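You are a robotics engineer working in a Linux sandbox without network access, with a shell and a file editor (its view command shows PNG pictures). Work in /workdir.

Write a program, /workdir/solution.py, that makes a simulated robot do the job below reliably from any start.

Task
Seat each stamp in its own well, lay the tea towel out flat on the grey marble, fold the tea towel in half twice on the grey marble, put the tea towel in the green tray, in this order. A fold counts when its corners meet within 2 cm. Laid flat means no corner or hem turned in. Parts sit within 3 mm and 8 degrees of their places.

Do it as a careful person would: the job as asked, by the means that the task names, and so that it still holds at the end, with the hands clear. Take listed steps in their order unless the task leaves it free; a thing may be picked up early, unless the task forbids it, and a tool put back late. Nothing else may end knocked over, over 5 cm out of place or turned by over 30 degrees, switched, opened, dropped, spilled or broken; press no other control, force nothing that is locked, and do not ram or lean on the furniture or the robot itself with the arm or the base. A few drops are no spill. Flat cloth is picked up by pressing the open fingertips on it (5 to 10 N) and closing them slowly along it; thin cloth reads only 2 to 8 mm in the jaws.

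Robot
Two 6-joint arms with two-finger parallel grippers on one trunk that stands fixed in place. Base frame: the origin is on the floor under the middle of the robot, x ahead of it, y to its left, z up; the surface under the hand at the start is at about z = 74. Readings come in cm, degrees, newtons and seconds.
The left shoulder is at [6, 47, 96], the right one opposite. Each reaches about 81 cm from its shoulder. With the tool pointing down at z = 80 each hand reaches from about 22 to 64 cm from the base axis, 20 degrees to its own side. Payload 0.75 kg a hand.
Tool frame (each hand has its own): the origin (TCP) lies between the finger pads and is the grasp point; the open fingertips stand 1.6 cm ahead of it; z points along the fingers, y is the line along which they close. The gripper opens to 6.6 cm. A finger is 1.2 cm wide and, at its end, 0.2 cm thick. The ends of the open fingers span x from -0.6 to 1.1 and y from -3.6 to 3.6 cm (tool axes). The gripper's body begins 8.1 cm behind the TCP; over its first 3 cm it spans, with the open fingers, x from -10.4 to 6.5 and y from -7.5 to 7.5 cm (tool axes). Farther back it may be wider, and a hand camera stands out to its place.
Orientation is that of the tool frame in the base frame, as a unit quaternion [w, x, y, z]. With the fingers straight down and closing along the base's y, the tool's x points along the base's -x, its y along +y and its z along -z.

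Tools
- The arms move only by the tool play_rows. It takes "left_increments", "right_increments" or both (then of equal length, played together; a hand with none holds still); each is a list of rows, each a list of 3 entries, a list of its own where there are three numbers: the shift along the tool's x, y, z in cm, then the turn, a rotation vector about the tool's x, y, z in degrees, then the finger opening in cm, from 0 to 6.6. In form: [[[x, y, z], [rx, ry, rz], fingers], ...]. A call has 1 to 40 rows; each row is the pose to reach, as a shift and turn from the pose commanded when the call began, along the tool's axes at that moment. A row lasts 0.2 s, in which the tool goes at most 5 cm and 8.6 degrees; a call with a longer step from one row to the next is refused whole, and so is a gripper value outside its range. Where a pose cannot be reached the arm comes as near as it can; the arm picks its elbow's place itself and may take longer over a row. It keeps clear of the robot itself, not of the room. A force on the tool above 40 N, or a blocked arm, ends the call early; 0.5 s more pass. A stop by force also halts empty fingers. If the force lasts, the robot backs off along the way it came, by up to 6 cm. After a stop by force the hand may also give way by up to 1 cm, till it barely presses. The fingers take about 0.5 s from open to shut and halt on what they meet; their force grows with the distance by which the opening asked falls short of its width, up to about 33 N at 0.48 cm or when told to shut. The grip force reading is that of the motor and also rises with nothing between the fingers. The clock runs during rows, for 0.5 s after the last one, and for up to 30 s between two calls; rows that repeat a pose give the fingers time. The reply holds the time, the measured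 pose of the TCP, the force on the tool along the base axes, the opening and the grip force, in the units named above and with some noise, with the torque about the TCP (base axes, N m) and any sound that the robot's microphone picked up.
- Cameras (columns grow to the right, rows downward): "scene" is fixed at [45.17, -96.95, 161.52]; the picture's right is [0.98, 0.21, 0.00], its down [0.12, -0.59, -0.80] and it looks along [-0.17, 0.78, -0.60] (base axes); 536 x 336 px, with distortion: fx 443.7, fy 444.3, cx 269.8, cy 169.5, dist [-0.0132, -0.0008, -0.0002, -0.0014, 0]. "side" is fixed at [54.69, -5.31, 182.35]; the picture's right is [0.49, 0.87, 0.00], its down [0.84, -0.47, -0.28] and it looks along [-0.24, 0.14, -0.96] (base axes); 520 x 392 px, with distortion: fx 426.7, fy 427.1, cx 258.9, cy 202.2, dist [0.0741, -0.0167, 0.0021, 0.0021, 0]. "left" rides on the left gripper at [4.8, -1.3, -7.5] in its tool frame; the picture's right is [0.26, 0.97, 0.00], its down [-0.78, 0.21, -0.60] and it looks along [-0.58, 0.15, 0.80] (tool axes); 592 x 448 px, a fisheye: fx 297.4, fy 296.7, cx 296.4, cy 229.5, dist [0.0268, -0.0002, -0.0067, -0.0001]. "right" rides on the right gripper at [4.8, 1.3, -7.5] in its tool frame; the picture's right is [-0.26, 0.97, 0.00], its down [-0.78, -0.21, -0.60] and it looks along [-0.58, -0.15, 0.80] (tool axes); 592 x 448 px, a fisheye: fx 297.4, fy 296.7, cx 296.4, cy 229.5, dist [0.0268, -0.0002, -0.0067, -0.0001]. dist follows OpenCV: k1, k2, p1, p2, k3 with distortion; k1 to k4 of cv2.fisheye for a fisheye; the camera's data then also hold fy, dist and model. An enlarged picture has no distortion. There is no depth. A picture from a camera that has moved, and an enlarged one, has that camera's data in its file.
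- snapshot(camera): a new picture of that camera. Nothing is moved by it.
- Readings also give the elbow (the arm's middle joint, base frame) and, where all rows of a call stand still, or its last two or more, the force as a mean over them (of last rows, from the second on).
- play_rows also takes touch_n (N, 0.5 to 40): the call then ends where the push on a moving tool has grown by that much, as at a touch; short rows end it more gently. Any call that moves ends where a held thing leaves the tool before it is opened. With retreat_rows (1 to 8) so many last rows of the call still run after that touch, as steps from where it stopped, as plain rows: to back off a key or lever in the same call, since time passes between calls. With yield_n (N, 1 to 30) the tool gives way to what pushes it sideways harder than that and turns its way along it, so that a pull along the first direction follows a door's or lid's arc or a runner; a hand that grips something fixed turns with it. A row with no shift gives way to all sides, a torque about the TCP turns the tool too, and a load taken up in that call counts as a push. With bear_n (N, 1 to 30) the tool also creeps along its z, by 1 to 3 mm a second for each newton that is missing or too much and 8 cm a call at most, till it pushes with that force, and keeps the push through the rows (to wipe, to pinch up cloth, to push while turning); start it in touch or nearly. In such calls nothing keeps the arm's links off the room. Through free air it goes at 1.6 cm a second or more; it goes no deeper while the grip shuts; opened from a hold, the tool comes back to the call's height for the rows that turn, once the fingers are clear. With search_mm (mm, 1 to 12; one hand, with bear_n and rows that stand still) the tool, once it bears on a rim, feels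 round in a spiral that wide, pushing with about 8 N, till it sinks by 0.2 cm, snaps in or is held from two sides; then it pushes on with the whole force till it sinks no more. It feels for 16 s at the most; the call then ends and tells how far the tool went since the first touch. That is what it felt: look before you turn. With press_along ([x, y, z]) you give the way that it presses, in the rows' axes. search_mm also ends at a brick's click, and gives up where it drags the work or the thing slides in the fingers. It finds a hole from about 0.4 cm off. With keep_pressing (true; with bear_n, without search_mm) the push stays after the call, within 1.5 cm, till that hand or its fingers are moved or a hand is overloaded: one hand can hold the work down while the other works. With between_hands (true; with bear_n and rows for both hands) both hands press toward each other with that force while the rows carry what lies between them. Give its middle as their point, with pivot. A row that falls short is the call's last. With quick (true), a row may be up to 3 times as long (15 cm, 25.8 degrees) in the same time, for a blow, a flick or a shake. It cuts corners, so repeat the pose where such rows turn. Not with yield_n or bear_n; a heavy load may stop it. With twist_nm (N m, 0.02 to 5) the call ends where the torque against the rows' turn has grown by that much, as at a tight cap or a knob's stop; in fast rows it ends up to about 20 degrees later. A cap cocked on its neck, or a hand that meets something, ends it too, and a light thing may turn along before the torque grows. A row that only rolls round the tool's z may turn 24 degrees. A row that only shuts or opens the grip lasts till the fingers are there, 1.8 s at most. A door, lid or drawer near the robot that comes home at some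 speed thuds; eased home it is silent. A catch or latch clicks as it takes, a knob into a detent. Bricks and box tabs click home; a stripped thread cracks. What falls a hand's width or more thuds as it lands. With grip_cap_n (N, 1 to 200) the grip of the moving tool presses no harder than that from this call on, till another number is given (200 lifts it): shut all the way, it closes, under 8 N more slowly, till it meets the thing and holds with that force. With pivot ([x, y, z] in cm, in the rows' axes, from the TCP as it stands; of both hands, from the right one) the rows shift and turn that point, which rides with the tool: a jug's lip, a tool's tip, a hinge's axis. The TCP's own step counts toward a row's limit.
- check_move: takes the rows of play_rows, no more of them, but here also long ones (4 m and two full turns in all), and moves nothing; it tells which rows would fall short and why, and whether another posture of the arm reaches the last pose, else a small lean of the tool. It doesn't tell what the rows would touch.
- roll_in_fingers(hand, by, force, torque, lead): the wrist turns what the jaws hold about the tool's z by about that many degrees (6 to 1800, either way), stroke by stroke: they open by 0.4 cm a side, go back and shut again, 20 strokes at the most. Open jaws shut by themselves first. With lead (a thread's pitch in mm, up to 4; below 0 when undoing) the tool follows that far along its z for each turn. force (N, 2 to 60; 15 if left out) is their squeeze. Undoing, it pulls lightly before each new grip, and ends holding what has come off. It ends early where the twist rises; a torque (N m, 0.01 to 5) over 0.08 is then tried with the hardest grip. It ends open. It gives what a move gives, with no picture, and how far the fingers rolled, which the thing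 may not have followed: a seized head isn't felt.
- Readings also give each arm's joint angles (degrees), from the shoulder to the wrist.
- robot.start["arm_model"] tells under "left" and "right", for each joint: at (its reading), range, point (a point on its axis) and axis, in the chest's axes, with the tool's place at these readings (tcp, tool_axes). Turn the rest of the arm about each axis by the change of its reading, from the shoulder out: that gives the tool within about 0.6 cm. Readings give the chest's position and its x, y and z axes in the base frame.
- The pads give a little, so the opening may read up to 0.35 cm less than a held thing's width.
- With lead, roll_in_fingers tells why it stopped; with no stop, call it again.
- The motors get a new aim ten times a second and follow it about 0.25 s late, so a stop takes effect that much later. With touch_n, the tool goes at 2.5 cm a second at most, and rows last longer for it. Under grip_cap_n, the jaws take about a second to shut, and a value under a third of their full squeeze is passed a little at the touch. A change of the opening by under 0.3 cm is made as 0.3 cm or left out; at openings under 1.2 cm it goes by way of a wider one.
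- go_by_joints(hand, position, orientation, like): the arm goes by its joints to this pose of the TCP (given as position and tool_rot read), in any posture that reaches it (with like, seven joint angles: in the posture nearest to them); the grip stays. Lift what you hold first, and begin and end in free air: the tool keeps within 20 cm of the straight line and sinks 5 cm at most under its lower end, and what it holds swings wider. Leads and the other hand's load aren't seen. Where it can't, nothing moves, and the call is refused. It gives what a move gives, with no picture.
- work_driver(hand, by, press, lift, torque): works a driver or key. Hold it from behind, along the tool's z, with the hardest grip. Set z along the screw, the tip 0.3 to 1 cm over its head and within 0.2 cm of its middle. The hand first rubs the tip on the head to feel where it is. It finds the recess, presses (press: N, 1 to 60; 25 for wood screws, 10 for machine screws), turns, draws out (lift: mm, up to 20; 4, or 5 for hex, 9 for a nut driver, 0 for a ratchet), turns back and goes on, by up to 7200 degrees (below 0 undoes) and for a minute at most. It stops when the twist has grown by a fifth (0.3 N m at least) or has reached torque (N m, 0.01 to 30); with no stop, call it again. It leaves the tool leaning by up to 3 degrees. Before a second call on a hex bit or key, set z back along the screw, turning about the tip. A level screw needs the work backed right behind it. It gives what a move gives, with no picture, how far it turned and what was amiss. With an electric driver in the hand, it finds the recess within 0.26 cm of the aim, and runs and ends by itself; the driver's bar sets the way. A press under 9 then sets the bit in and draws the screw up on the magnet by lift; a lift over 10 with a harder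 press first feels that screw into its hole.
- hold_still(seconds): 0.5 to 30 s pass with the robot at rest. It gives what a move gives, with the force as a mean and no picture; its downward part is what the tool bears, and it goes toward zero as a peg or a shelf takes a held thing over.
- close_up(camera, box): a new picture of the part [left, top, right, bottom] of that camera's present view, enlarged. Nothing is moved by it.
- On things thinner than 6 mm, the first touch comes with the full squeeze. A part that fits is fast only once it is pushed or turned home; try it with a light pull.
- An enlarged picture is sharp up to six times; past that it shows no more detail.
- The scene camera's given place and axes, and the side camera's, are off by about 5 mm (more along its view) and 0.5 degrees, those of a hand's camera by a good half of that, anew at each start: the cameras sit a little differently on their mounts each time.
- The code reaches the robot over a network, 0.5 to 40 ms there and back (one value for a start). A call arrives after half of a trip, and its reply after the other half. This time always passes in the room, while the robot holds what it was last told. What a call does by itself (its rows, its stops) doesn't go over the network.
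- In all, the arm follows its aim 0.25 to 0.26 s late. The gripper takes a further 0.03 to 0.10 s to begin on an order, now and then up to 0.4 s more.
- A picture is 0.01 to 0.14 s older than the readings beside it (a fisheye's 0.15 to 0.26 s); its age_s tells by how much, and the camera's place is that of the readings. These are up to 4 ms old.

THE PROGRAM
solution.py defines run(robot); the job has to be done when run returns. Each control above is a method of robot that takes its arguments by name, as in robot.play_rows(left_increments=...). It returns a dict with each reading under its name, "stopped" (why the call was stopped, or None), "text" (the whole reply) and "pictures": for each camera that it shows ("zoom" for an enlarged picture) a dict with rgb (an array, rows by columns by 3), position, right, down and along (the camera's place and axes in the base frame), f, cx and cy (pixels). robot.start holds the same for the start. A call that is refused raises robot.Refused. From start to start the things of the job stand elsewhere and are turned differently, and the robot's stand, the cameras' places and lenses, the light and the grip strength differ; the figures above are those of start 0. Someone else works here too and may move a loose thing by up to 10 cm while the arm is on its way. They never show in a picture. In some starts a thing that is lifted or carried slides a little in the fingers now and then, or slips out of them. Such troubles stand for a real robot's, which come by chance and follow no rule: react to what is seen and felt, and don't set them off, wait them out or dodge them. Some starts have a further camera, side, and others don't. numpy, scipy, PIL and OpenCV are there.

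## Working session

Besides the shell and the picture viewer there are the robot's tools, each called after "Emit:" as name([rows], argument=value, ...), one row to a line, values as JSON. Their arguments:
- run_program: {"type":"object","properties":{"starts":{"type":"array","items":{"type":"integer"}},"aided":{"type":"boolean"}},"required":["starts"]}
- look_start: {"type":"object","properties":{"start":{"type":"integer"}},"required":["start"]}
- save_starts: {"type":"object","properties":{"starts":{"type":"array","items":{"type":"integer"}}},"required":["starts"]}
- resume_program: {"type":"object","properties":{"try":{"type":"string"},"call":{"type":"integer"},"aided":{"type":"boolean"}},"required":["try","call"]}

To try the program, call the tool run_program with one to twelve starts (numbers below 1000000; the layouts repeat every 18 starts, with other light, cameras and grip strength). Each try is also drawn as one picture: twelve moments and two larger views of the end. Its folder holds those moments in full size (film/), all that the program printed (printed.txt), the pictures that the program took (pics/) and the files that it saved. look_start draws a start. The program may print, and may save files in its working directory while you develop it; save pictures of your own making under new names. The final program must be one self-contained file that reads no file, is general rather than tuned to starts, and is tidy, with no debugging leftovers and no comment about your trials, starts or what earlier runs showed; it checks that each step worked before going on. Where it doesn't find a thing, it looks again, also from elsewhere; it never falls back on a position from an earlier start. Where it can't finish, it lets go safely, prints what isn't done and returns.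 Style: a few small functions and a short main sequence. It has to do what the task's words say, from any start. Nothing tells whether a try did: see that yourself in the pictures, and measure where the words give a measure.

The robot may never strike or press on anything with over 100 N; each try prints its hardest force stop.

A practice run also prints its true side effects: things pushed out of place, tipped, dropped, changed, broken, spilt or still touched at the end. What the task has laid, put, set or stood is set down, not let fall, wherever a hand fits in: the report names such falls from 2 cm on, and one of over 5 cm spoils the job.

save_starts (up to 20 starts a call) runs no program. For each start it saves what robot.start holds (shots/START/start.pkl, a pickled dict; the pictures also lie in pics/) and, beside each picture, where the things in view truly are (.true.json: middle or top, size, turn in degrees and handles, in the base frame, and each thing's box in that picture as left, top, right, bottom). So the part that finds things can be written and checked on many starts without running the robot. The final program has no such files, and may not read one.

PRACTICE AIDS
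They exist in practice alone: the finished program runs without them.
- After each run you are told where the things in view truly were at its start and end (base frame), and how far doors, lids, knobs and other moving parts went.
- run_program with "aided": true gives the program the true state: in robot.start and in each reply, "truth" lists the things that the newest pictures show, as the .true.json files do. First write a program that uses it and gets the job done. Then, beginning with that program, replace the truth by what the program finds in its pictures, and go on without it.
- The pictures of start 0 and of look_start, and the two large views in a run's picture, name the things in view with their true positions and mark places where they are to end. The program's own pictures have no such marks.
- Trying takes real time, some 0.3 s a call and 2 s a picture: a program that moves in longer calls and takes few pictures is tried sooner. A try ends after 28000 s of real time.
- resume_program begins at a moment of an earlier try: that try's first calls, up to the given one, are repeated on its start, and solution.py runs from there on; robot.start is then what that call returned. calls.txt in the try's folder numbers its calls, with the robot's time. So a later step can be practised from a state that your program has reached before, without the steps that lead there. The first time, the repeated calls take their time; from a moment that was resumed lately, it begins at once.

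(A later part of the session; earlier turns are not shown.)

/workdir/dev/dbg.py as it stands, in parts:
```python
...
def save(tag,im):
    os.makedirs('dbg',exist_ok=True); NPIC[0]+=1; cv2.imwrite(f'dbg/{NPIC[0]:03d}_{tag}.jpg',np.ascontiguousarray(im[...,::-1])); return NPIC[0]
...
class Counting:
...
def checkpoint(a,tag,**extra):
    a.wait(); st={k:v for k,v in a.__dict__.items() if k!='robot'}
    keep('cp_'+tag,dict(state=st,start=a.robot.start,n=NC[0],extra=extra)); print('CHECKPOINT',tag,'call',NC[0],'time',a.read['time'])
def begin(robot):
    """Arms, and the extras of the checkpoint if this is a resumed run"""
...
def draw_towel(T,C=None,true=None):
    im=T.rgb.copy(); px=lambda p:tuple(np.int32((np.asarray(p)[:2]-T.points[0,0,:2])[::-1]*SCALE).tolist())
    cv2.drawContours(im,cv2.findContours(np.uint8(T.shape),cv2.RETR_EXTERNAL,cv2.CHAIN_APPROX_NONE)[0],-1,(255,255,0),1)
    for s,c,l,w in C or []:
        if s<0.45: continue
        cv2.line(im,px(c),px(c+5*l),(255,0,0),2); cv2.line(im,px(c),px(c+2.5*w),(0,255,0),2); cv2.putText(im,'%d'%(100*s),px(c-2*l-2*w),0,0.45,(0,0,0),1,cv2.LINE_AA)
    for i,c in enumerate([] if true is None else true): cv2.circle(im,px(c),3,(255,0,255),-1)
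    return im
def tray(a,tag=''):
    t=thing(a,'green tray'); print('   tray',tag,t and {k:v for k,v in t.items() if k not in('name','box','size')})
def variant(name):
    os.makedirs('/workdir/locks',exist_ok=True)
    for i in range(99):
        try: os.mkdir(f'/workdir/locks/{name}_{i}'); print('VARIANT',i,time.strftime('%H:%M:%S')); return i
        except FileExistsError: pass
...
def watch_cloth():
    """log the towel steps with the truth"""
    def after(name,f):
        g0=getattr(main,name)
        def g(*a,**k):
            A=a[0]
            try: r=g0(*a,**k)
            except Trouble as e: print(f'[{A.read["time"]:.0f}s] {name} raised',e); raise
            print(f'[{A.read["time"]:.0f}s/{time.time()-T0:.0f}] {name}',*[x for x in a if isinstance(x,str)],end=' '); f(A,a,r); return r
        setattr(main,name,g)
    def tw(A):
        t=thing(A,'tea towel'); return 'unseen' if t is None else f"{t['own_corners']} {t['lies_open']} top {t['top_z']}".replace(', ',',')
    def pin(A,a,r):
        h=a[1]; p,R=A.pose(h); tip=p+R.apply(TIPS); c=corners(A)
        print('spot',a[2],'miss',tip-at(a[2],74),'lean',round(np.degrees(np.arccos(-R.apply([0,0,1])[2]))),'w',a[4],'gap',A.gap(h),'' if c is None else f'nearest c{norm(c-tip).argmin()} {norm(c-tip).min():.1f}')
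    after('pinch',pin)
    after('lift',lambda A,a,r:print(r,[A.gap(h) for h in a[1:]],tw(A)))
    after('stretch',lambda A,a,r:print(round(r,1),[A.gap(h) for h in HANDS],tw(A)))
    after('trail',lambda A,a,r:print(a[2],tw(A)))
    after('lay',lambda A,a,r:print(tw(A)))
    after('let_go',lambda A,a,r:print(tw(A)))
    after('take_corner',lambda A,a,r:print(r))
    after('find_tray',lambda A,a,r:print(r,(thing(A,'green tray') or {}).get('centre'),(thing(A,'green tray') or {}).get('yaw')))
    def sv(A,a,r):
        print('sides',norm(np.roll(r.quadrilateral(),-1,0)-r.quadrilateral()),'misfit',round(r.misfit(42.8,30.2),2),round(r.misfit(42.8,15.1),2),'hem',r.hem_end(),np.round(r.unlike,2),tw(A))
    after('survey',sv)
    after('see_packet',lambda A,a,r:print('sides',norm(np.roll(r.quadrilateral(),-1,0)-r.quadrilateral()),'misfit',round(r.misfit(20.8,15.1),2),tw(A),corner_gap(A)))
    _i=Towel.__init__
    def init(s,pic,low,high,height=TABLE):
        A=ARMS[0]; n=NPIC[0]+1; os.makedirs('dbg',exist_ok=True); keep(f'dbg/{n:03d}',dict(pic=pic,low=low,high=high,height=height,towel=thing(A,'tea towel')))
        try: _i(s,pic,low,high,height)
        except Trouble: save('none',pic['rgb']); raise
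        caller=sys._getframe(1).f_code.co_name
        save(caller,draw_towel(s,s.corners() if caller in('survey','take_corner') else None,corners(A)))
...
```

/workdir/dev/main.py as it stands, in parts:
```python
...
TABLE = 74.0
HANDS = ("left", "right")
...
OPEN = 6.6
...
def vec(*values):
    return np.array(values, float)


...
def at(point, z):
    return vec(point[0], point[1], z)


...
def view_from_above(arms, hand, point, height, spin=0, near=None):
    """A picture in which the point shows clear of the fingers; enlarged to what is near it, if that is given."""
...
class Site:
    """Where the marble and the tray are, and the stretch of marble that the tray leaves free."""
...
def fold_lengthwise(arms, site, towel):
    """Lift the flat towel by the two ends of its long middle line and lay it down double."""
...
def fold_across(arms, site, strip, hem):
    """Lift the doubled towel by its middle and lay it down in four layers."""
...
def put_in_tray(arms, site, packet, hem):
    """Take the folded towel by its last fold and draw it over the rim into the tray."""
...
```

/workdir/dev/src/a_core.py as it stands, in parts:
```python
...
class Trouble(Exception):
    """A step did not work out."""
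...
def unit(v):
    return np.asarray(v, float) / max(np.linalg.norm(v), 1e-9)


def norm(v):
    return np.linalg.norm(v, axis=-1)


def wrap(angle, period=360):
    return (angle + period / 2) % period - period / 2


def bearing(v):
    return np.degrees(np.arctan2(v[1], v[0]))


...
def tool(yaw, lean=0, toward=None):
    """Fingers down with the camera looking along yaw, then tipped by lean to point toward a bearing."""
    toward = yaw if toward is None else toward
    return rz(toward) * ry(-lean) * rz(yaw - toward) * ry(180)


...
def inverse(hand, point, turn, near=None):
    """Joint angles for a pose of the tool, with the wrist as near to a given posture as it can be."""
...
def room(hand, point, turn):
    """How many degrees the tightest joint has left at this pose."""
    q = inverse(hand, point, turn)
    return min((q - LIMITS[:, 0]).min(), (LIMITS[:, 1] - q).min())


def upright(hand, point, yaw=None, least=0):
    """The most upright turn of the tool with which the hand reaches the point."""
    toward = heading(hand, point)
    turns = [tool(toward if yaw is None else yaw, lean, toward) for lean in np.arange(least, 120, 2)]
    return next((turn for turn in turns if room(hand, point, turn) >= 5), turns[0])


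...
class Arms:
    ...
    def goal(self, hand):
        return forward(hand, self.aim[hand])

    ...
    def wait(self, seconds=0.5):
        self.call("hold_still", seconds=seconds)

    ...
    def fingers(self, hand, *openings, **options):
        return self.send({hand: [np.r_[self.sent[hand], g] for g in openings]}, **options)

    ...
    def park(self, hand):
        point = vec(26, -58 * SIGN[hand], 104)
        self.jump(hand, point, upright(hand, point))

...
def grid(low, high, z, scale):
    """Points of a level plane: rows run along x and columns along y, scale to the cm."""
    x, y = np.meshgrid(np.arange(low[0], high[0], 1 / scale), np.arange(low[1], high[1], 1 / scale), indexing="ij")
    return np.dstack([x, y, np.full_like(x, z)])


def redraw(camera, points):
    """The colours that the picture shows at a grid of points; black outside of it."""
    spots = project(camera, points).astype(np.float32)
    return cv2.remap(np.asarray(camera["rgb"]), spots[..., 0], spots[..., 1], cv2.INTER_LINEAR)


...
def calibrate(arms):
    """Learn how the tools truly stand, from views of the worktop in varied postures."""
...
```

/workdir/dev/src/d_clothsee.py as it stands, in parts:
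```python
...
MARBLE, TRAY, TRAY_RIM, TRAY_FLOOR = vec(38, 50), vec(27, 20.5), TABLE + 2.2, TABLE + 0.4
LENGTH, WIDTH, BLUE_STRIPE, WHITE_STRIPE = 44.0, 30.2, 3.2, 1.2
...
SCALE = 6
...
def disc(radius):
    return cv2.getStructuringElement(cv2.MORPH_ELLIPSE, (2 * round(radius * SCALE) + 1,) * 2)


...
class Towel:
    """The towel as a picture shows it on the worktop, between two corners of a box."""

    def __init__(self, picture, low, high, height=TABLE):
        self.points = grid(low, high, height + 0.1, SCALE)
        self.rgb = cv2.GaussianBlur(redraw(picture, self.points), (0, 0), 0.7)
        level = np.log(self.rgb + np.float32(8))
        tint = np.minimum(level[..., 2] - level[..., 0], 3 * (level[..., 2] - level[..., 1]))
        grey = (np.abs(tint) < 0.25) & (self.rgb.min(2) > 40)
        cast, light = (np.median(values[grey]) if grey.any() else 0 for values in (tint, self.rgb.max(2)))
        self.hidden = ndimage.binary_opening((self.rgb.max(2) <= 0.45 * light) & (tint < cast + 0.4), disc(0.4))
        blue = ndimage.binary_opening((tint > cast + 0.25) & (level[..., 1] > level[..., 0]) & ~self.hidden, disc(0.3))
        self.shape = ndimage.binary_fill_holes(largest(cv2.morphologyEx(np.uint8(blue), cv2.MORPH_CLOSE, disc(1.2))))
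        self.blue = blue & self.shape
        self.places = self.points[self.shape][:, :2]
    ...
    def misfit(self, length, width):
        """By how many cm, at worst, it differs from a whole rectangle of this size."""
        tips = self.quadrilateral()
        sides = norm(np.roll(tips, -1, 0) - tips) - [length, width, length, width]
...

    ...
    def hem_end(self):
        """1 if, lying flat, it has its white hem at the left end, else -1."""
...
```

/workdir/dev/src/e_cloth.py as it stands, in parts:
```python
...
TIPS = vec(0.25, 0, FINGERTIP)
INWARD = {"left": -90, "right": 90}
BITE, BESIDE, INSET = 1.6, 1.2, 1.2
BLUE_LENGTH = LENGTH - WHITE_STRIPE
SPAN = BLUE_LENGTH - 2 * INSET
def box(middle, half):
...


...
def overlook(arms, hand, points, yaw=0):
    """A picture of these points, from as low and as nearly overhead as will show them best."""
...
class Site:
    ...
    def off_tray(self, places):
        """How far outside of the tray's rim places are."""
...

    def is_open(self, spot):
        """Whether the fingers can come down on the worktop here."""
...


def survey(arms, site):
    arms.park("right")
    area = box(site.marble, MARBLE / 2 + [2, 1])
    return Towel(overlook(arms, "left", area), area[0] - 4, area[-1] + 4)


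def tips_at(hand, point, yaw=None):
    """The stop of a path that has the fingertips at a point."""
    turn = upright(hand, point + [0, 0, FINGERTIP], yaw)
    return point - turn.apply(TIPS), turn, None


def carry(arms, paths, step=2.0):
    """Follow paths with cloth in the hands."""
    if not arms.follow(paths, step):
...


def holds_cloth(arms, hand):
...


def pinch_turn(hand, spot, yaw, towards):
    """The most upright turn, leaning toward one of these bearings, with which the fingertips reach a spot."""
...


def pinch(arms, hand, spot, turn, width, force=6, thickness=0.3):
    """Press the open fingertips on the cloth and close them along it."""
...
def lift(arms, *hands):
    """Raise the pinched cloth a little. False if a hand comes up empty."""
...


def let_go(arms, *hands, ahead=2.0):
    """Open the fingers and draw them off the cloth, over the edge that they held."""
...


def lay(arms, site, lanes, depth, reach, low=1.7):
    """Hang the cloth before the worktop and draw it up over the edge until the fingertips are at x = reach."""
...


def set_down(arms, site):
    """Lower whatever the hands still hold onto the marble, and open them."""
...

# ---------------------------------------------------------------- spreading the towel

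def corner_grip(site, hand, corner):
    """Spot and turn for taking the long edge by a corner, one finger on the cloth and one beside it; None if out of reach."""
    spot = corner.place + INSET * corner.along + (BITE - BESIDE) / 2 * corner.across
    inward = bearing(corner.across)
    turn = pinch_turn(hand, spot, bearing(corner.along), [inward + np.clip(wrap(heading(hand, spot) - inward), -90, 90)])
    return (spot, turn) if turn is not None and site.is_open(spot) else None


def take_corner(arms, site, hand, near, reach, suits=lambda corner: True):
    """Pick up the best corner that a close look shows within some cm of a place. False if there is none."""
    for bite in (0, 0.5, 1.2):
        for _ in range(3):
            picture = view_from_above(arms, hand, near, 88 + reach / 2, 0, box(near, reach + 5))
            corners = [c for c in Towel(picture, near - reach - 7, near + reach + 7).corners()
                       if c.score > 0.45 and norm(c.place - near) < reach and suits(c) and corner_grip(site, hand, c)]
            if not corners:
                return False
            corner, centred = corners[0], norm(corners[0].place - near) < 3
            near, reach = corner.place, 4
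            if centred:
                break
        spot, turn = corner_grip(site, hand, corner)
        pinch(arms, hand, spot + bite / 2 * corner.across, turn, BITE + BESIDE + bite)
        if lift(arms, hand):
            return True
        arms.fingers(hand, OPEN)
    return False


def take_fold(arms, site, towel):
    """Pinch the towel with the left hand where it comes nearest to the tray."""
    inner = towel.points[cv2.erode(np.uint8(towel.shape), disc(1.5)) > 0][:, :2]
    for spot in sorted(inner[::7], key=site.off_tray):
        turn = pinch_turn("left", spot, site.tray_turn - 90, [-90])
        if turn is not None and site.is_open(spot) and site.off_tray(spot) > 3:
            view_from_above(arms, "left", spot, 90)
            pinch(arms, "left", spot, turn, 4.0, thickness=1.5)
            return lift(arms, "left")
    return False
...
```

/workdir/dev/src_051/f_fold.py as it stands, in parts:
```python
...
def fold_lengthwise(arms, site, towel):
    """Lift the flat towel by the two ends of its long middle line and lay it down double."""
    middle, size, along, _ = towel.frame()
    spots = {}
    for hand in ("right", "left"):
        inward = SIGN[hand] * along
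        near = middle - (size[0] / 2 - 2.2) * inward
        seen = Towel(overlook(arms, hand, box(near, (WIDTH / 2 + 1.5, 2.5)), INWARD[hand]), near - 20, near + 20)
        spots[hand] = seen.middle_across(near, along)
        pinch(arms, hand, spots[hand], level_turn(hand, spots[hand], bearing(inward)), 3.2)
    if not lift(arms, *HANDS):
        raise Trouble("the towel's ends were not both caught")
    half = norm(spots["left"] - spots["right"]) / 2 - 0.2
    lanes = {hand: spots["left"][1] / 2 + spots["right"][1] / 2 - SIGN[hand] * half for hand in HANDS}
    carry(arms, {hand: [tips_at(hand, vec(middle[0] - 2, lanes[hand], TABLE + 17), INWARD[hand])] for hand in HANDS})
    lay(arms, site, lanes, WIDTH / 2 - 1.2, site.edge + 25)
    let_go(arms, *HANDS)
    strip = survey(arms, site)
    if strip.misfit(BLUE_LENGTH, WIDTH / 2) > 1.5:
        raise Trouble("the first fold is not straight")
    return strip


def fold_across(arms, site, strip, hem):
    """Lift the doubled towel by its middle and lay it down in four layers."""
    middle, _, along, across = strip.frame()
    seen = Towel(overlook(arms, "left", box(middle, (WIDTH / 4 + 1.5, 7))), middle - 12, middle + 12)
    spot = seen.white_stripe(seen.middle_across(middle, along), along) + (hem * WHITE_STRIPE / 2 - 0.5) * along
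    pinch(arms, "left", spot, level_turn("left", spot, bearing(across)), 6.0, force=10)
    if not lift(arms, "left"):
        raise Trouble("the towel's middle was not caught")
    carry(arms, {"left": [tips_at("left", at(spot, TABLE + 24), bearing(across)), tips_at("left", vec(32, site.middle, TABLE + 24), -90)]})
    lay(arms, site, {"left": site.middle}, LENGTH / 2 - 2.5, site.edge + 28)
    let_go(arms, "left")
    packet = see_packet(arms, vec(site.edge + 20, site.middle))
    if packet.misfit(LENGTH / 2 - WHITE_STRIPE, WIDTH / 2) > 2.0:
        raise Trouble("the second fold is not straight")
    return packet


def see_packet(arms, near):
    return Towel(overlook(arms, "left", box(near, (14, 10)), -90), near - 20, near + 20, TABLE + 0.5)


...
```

```bash
cd /workdir; python3 - <<'E'
p='dev/src/d_clothsee.py'; s=open(p).read()
s=s.replace('''    """The towel as a picture shows it on the worktop, between two corners of a box."""

    def __init__(self, picture, low, high, height=TABLE):
        self.points = grid(low, high, height + 0.1, SCALE)
        self.rgb = cv2.GaussianBlur(redraw(picture, self.points), (0, 0), 0.7)
''','''    """The towel on the worktop, between two corners of a box, as pictures of equal bands of that box show it."""

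    def __init__(self, pictures, low, high, height=TABLE):
        self.points = grid(low, high, height + 0.1, SCALE)
        bands = map(redraw, pictures, np.array_split(self.points, len(pictures)))
        self.rgb = cv2.GaussianBlur(np.vstack(list(bands)), (0, 0), 0.7)
''')
open(p,'w').write(s)

p='dev/src/f_fold.py'; s=open(p).read()
s=s.replace("Towel(overlook(arms, hand, box(near, (WIDTH / 2 + 1.5, 2.5)), INWARD[hand]),","Towel([overlook(arms, hand, box(near, (WIDTH / 2 + 1.5, 2.5)), INWARD[hand])],")
s=s.replace('''Towel(overlook(arms, "left", box(middle, (WIDTH / 4 + 1.5, 7))),''','''Towel([overlook(arms, "left", box(middle, (WIDTH / 4 + 1.5, 7)))],''')
s=s.replace('''Towel(overlook(arms, "left", box(near, (14, 10)), -90),''','''Towel([overlook(arms, "left", box(near, (14, 10)), -90)],''')
open(p,'w').write(s)

p='dev/src/e_cloth.py'; s=open(p).read()
s=s.replace("BITE, BESIDE, INSET = 1.6, 1.2, 1.2","HEM, INSET = 2.2, 1.2")
a=s.index('def survey'); b=s.index('def tips_at')
s=s[:a]+'''def survey(arms, site):
    """The towel as it lies on the marble."""
    if not holds_cloth(arms, "right"):
        arms.park("right")
    pictures = [overlook(arms, "left", box(site.marble + [side * 10.5, 0], (10.5, MARBLE[1] / 2 + 1))) for side in (-1, 1)]
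    return Towel(pictures, site.marble - MARBLE / 2 - 6, site.marble + MARBLE / 2 + 6)


'''+s[b:]
a=s.index('# ---------------------------------------------------------------- spreading')
s=s[:a]+'''# ---------------------------------------------------------------- spreading the towel

def corner_grip(site, hand, corner, width=3.4):
    """Spot and turn for pinching up the long hem by a corner; None if that is out of reach."""
    spot = corner.place + INSET * corner.along + (width / 2 + BESIDE[0]) * corner.across
    yaw = bearing(corner.along)
    turn = pinch_turn(hand, spot, yaw, [yaw, yaw + 180])
    return (spot, turn) if turn is not None and site.is_open(spot) else None


BESIDE = [0.0]


def take_corner(arms, site, hand, near, reach, suits=lambda corner: True):
    """Pick up the best corner that a close look shows within some cm of a place; gives it, or None."""
    for width in (3.4, 4.2, 5.0):
        for _ in range(3):
            picture = view_from_above(arms, hand, near, 89 + reach / 2, 0, box(near, reach + 6))
            corners = [c for c in Towel([picture], near - reach - 8, near + reach + 8).corners()
                       if c.score > 0.45 and norm(c.place - near) < reach and suits(c) and corner_grip(site, hand, c, width)]
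            if not corners:
                return None
            corner, centred = corners[0], norm(corners[0].place - near) < 4
            near, reach = corner.place, 5
            if centred:
                break
        pinch(arms, hand, *corner_grip(site, hand, corner, width), width, force=2 * width)
        if lift(arms, hand):
            return corner
        arms.fingers(hand, OPEN)
    return None


def take_fold(arms, site, towel):
    """Pinch the towel with the left hand where it comes nearest to the tray."""
    inner = towel.points[cv2.erode(np.uint8(towel.shape), disc(2.5)) > 0][:, :2]
    for spot in sorted(inner[::7], key=site.off_tray):
        turn = pinch_turn("left", spot, site.tray_turn - 90, [-90])
        if turn is not None and site.is_open(spot) and site.off_tray(spot) > 3:
            view_from_above(arms, "left", spot, 90)
            pinch(arms, "left", spot, turn, 5.5, force=10, thickness=1.5)
            return lift(arms, "left")
    return False


def take_anywhere(arms, site, towel):
    """Pick the towel up with the left hand, by a corner if it shows one and lies clear of the tray."""
    corners = [] if site.off_tray(towel.places).min() < 0.3 else [c for c in towel.corners() if corner_grip(site, "left", c)]
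    if not (any(take_corner(arms, site, "left", corner.place, 6) for corner in corners[:2]) or take_fold(arms, site, towel)):
        raise Trouble("the towel could not be picked up")


EDGE_DRAG = [True]


def take_lowest_corner(arms, site):
    """Let the towel hang from the left hand, trail its lower end before the right hand, and take the corner there."""
    lane, tips = max(site.low + 9, 0), arms.goal("left")[0]
    carry(arms, {"left": [tips_at("left", at(tips, TABLE + 28))]}, step=2.5)
    for yaw, height, senses in ((-135, 32, [1]), (45, 32, [1]), (-45, 26, [1]), (-135, 22, [1, -1])):
        arms.park("right")
        trail(arms, site, lane, yaw, height)
        corner = take_corner(arms, site, "right", vec(33, lane + 5), 12, lambda corner: corner.sense in senses)
        if corner:
            return corner
    raise Trouble("no second corner of the towel was found")


def trail(arms, site, lane, yaw, height):
    start = site.edge - 2.5 if EDGE_DRAG[0] else site.edge + 8
    carry(arms, {"left": [tips_at("left", vec(start + 10, lane, TABLE + 55)), tips_at("left", vec(start, lane, TABLE + 56), yaw)]}, step=3)
    arms.wait(1)
    path = [(start, lane, 45), (start + 12, lane + 4, 42)] * EDGE_DRAG[0] + [(50, lane + 14, height)]
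    carry(arms, {"left": [tips_at("left", vec(x, y, TABLE + z), yaw) for x, y, z in path]})


def tips_apart(poses):
    return norm(np.subtract(*[point + turn.apply(TIPS) for point, turn in map(poses, HANDS)]))


def stretch(arms, right, yaws, least, most):
    """Hang the towel between the hands and part them until it is taut; gives their distance then."""
    first = np.clip(tips_apart(arms.pose) - 1, least, most - 3)
    ends = {"right": right, "left": right + [0, first, 0]}
    halfway = {hand: at((arms.goal(hand)[0] + ends[hand]) / 2, TABLE + 24) for hand in HANDS}
    carry(arms, {hand: [(halfway[hand], upright(hand, halfway[hand], yaw_of(arms, hand)), None), tips_at(hand, ends[hand], yaws[hand])] for hand in HANDS})
    for span in np.linspace(first, most, int((most - first) / 1.2) + 2)[1:]:
        carry(arms, {"left": [tips_at("left", right + [0, span, 0], yaws["left"])], "right": [(None, None, None)]})
        if tips_apart(arms.goal) - tips_apart(arms.pose) > 0.8:
            break
    return tips_apart(arms.pose)


def yaw_of(arms, hand):
    """The yaw that the hand would have if it were set upright."""
    x, y, _, _ = arms.goal(hand)[1].as_quat()
    return wrap(2 * np.degrees(np.arctan2(-x, y)))


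def open_triangle(arms, site):
    """Lay the towel down double between the hands, and bring the left hand to the tip of the upper flap."""
    turn = 90 - bearing(arms.goal("left")[0] - arms.goal("right")[0])
    yaws = {"left": yaw_of(arms, "left") + turn, "right": 60}
    span = stretch(arms, vec(40, site.low + 1, TABLE + 32), yaws, 24, 49) - 1
    path = [(54, 30, span), (54, 28, span), (35, 10, span), (site.edge + 7, 2.5, min(span, 41))]
    carry(arms, {hand: [tips_at(hand, vec(x, site.low + 1 + (hand == "left") * width, TABLE + z), yaws[hand]) for x, z, width in path]
                 for hand in HANDS}, step=3.5)
    let_go(arms, "left", ahead=0)
    held = arms.goal("right")[0][:2]

    def suits(corner):
        return corner.sense < 0 and 32 < norm(held - corner.place) < 46 and corner.along @ unit(held - corner.place) > 0.8
    if not any(take_corner(arms, site, "left", corner.place, 5, suits) for corner in survey(arms, site).corners() if suits(corner)):
        raise Trouble("no long edge of the towel lies free")


def long_edge(site, towel):
    """Two corners with the far long edge between them, if the hands can reach them."""
    corners = [corner for corner in towel.corners() if corner.score > 0.5]
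    for left, right in itertools.permutations(corners, 2):
        chord = left.place - right.place
        if (36 < norm(chord) < LENGTH + 1 and chord[1] > 20 and min(right.along @ unit(chord), -left.along @ unit(chord)) > 0.8
                and right.sense > 0 > left.sense and corner_grip(site, "left", left) and corner_grip(site, "right", right)):
            return {"right": right, "left": left}
    return None


def spread(arms, site):
    """Lay the towel out flat; gives how it then lies."""
    for _ in range(ROUNDS[0]):
        towel = survey(arms, site)
        if towel.misfit(BLUE_LENGTH, WIDTH) < 1.0:
            return towel
        try:
            edge = long_edge(site, towel)
            if edge:
                if not all(take_corner(arms, site, hand, corner.place, 4) for hand, corner in edge.items()):
                    raise Trouble("the corners of the towel were not caught")
            else:
                take_anywhere(arms, site, towel)
                take_lowest_corner(arms, site)
                open_triangle(arms, site)
            right = site.middle - SPAN / 2
            span = stretch(arms, vec(site.edge + 8, right, TABLE + 33), INWARD, 30, SPAN + 0.5)
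            lay(arms, site, {"right": right, "left": right + span - 0.6}, WIDTH - HEM - 1.5, site.edge + 30.5, low=1.5)
            let_go(arms, *HANDS)
        except Trouble as trouble:
            print(f"{trouble}; starting anew")
            set_down(arms, site)
    survey(arms, site)
    raise Trouble("the towel could not be laid flat")


ROUNDS = [2]
'''
open(p,'w').write(s)

p='dev/dbg.py'; s=open(p).read()
s=s.replace("for s,c,l,w in C or []:","for s,c,l,w,_ in C or []:")
s=s.replace(",'hem',r.hem_end(),np.round(r.unlike,2),tw(A))",",'hem',r.hem_end(),tw(A))")
s=s.replace("after('trail',lambda A,a,r:print(a[2],tw(A)))","after('trail',lambda A,a,r:print(a[3:],tw(A)))")
s=s.replace("after('take_corner',lambda A,a,r:print(r))","after('take_corner',lambda A,a,r:print(r and (round(r.score,2),r.sense)))")
s=s.replace("save('none',pic['rgb'])","save('none',pic[0]['rgb'])")
s=s.replace('''c=corners(A)
        print('spot',a[2],'miss',tip-at(a[2],74),''','''c=corners(A)
        print('spot',a[2].round(1),'miss',(tip-at(a[2],74)).round(1),''')
open(p,'w').write(s)
E
python3 dev/build.py; python3 - <<'E'
import sys; sys.path.insert(0,'/workdir/dev')
from dbg import *
for yaw in (-170,-90,0,30,120):
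  for lean,tw in ((0,0),(30,70),(50,-60)):
    x,y,_,_=tool(yaw,lean,tw).as_quat(); print(round(wrap(2*np.degrees(np.arctan2(-x,y)))),end=' ')
print()
for h,p,yaw in (('left',(17.5,0,130),-135),('left',(17.5,0,130),45),('left',(17.5,9,130),-45),('left',(17.5,0,119),45),('left',(50,14,106),45),('right',(54,1,104),60),('right',(54,-9,104),60),('left',(54,50,104),-90),('left',(27,42,76.5),-90),('right',(50.5,2,75.5),90)):
    P_,R,_=tips_at(h,vec(*p),yaw); print(h,p,yaw,inverse(h,P_,R).round(),round(room(h,P_,R)),'lean',np.degrees(np.arccos(-R.apply([0,0,1])[2])).round())
E
```

```text
-170 -170 -170 -90 -90 -90 0 0 0 30 30 30 120 120 120 
left (17.5, 0, 130) -135 [ 77.   2.  51.  -0.  74. -58.] 14 lean 52.0
left (17.5, 0, 130) 45 [ 76.   2.  53.   0.  73. 121.] 16 lean 52.0
left (17.5, 9, 130) -45 [73. -2. 47.  0. 97. 28.] 10 lean 38.0
left (17.5, 0, 119) 45 [ 76.  13.  48.   0.  93. 121.] 11 lean 26.0
left (50, 14, 106) 45 [37. 30. 45.  0. 89. 82.] 8 lean 16.0
right (54, 1, 104) 60 [ 45.  35.  53.  -0.  45. -15.] 15 lean 48.0
right (54, -9, 104) 60 [ 38.  32.  49.  -0.  69. -22.] 12 lean 30.0
left (54, 50, 104) -90 [ -3.  26.  54.   0. 100. -93.] 16 lean 0.0
left (27, 42, 76.5) -90 [ 14.   6. 149.   0.  25. -76.] 29 lean 0.0
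right (50.5, 2, 75.5) 90 [ 48.  61.  48.  -0.  47. -42.] 9 lean 24.0
```

```bash
cd /workdir; cat > solution.py <<'E'
import sys; sys.path.insert(0,'/workdir/dev')
from dbg import *
def run(robot):
    a,cp=begin(robot); watch_cloth(); v=variant('r052')
    main.EDGE_DRAG[0]=v%2==0; main.BESIDE[0]=(0.3,-0.5)[v//2%2]; print('edge drag',main.EDGE_DRAG,'beside',main.BESIDE)
    try:
        if cp is None:
            main.calibrate(a); site=main.Site(a); print('site',site.marble,site.tray); checkpoint(a,'site',site=site); tag='site'
        else: site,tag=cp['site'],cp['tag']
        towel=main.spread(a,site); hem=towel.hem_end(); checkpoint(a,'flat',site=site)
        strip=main.fold_lengthwise(a,site,towel); checkpoint(a,'fold1',site=site,hem=hem)
        packet=main.fold_across(a,site,strip,hem); checkpoint(a,'fold2',site=site,hem=hem)
        main.put_in_tray(a,site,packet,hem); tray(a)
    except (Trouble,robot.Refused) as e:
        print('FAILED',repr(e))
    except Exception:
        import traceback; print(traceback.format_exc())
E
```

```text
(no output)
```

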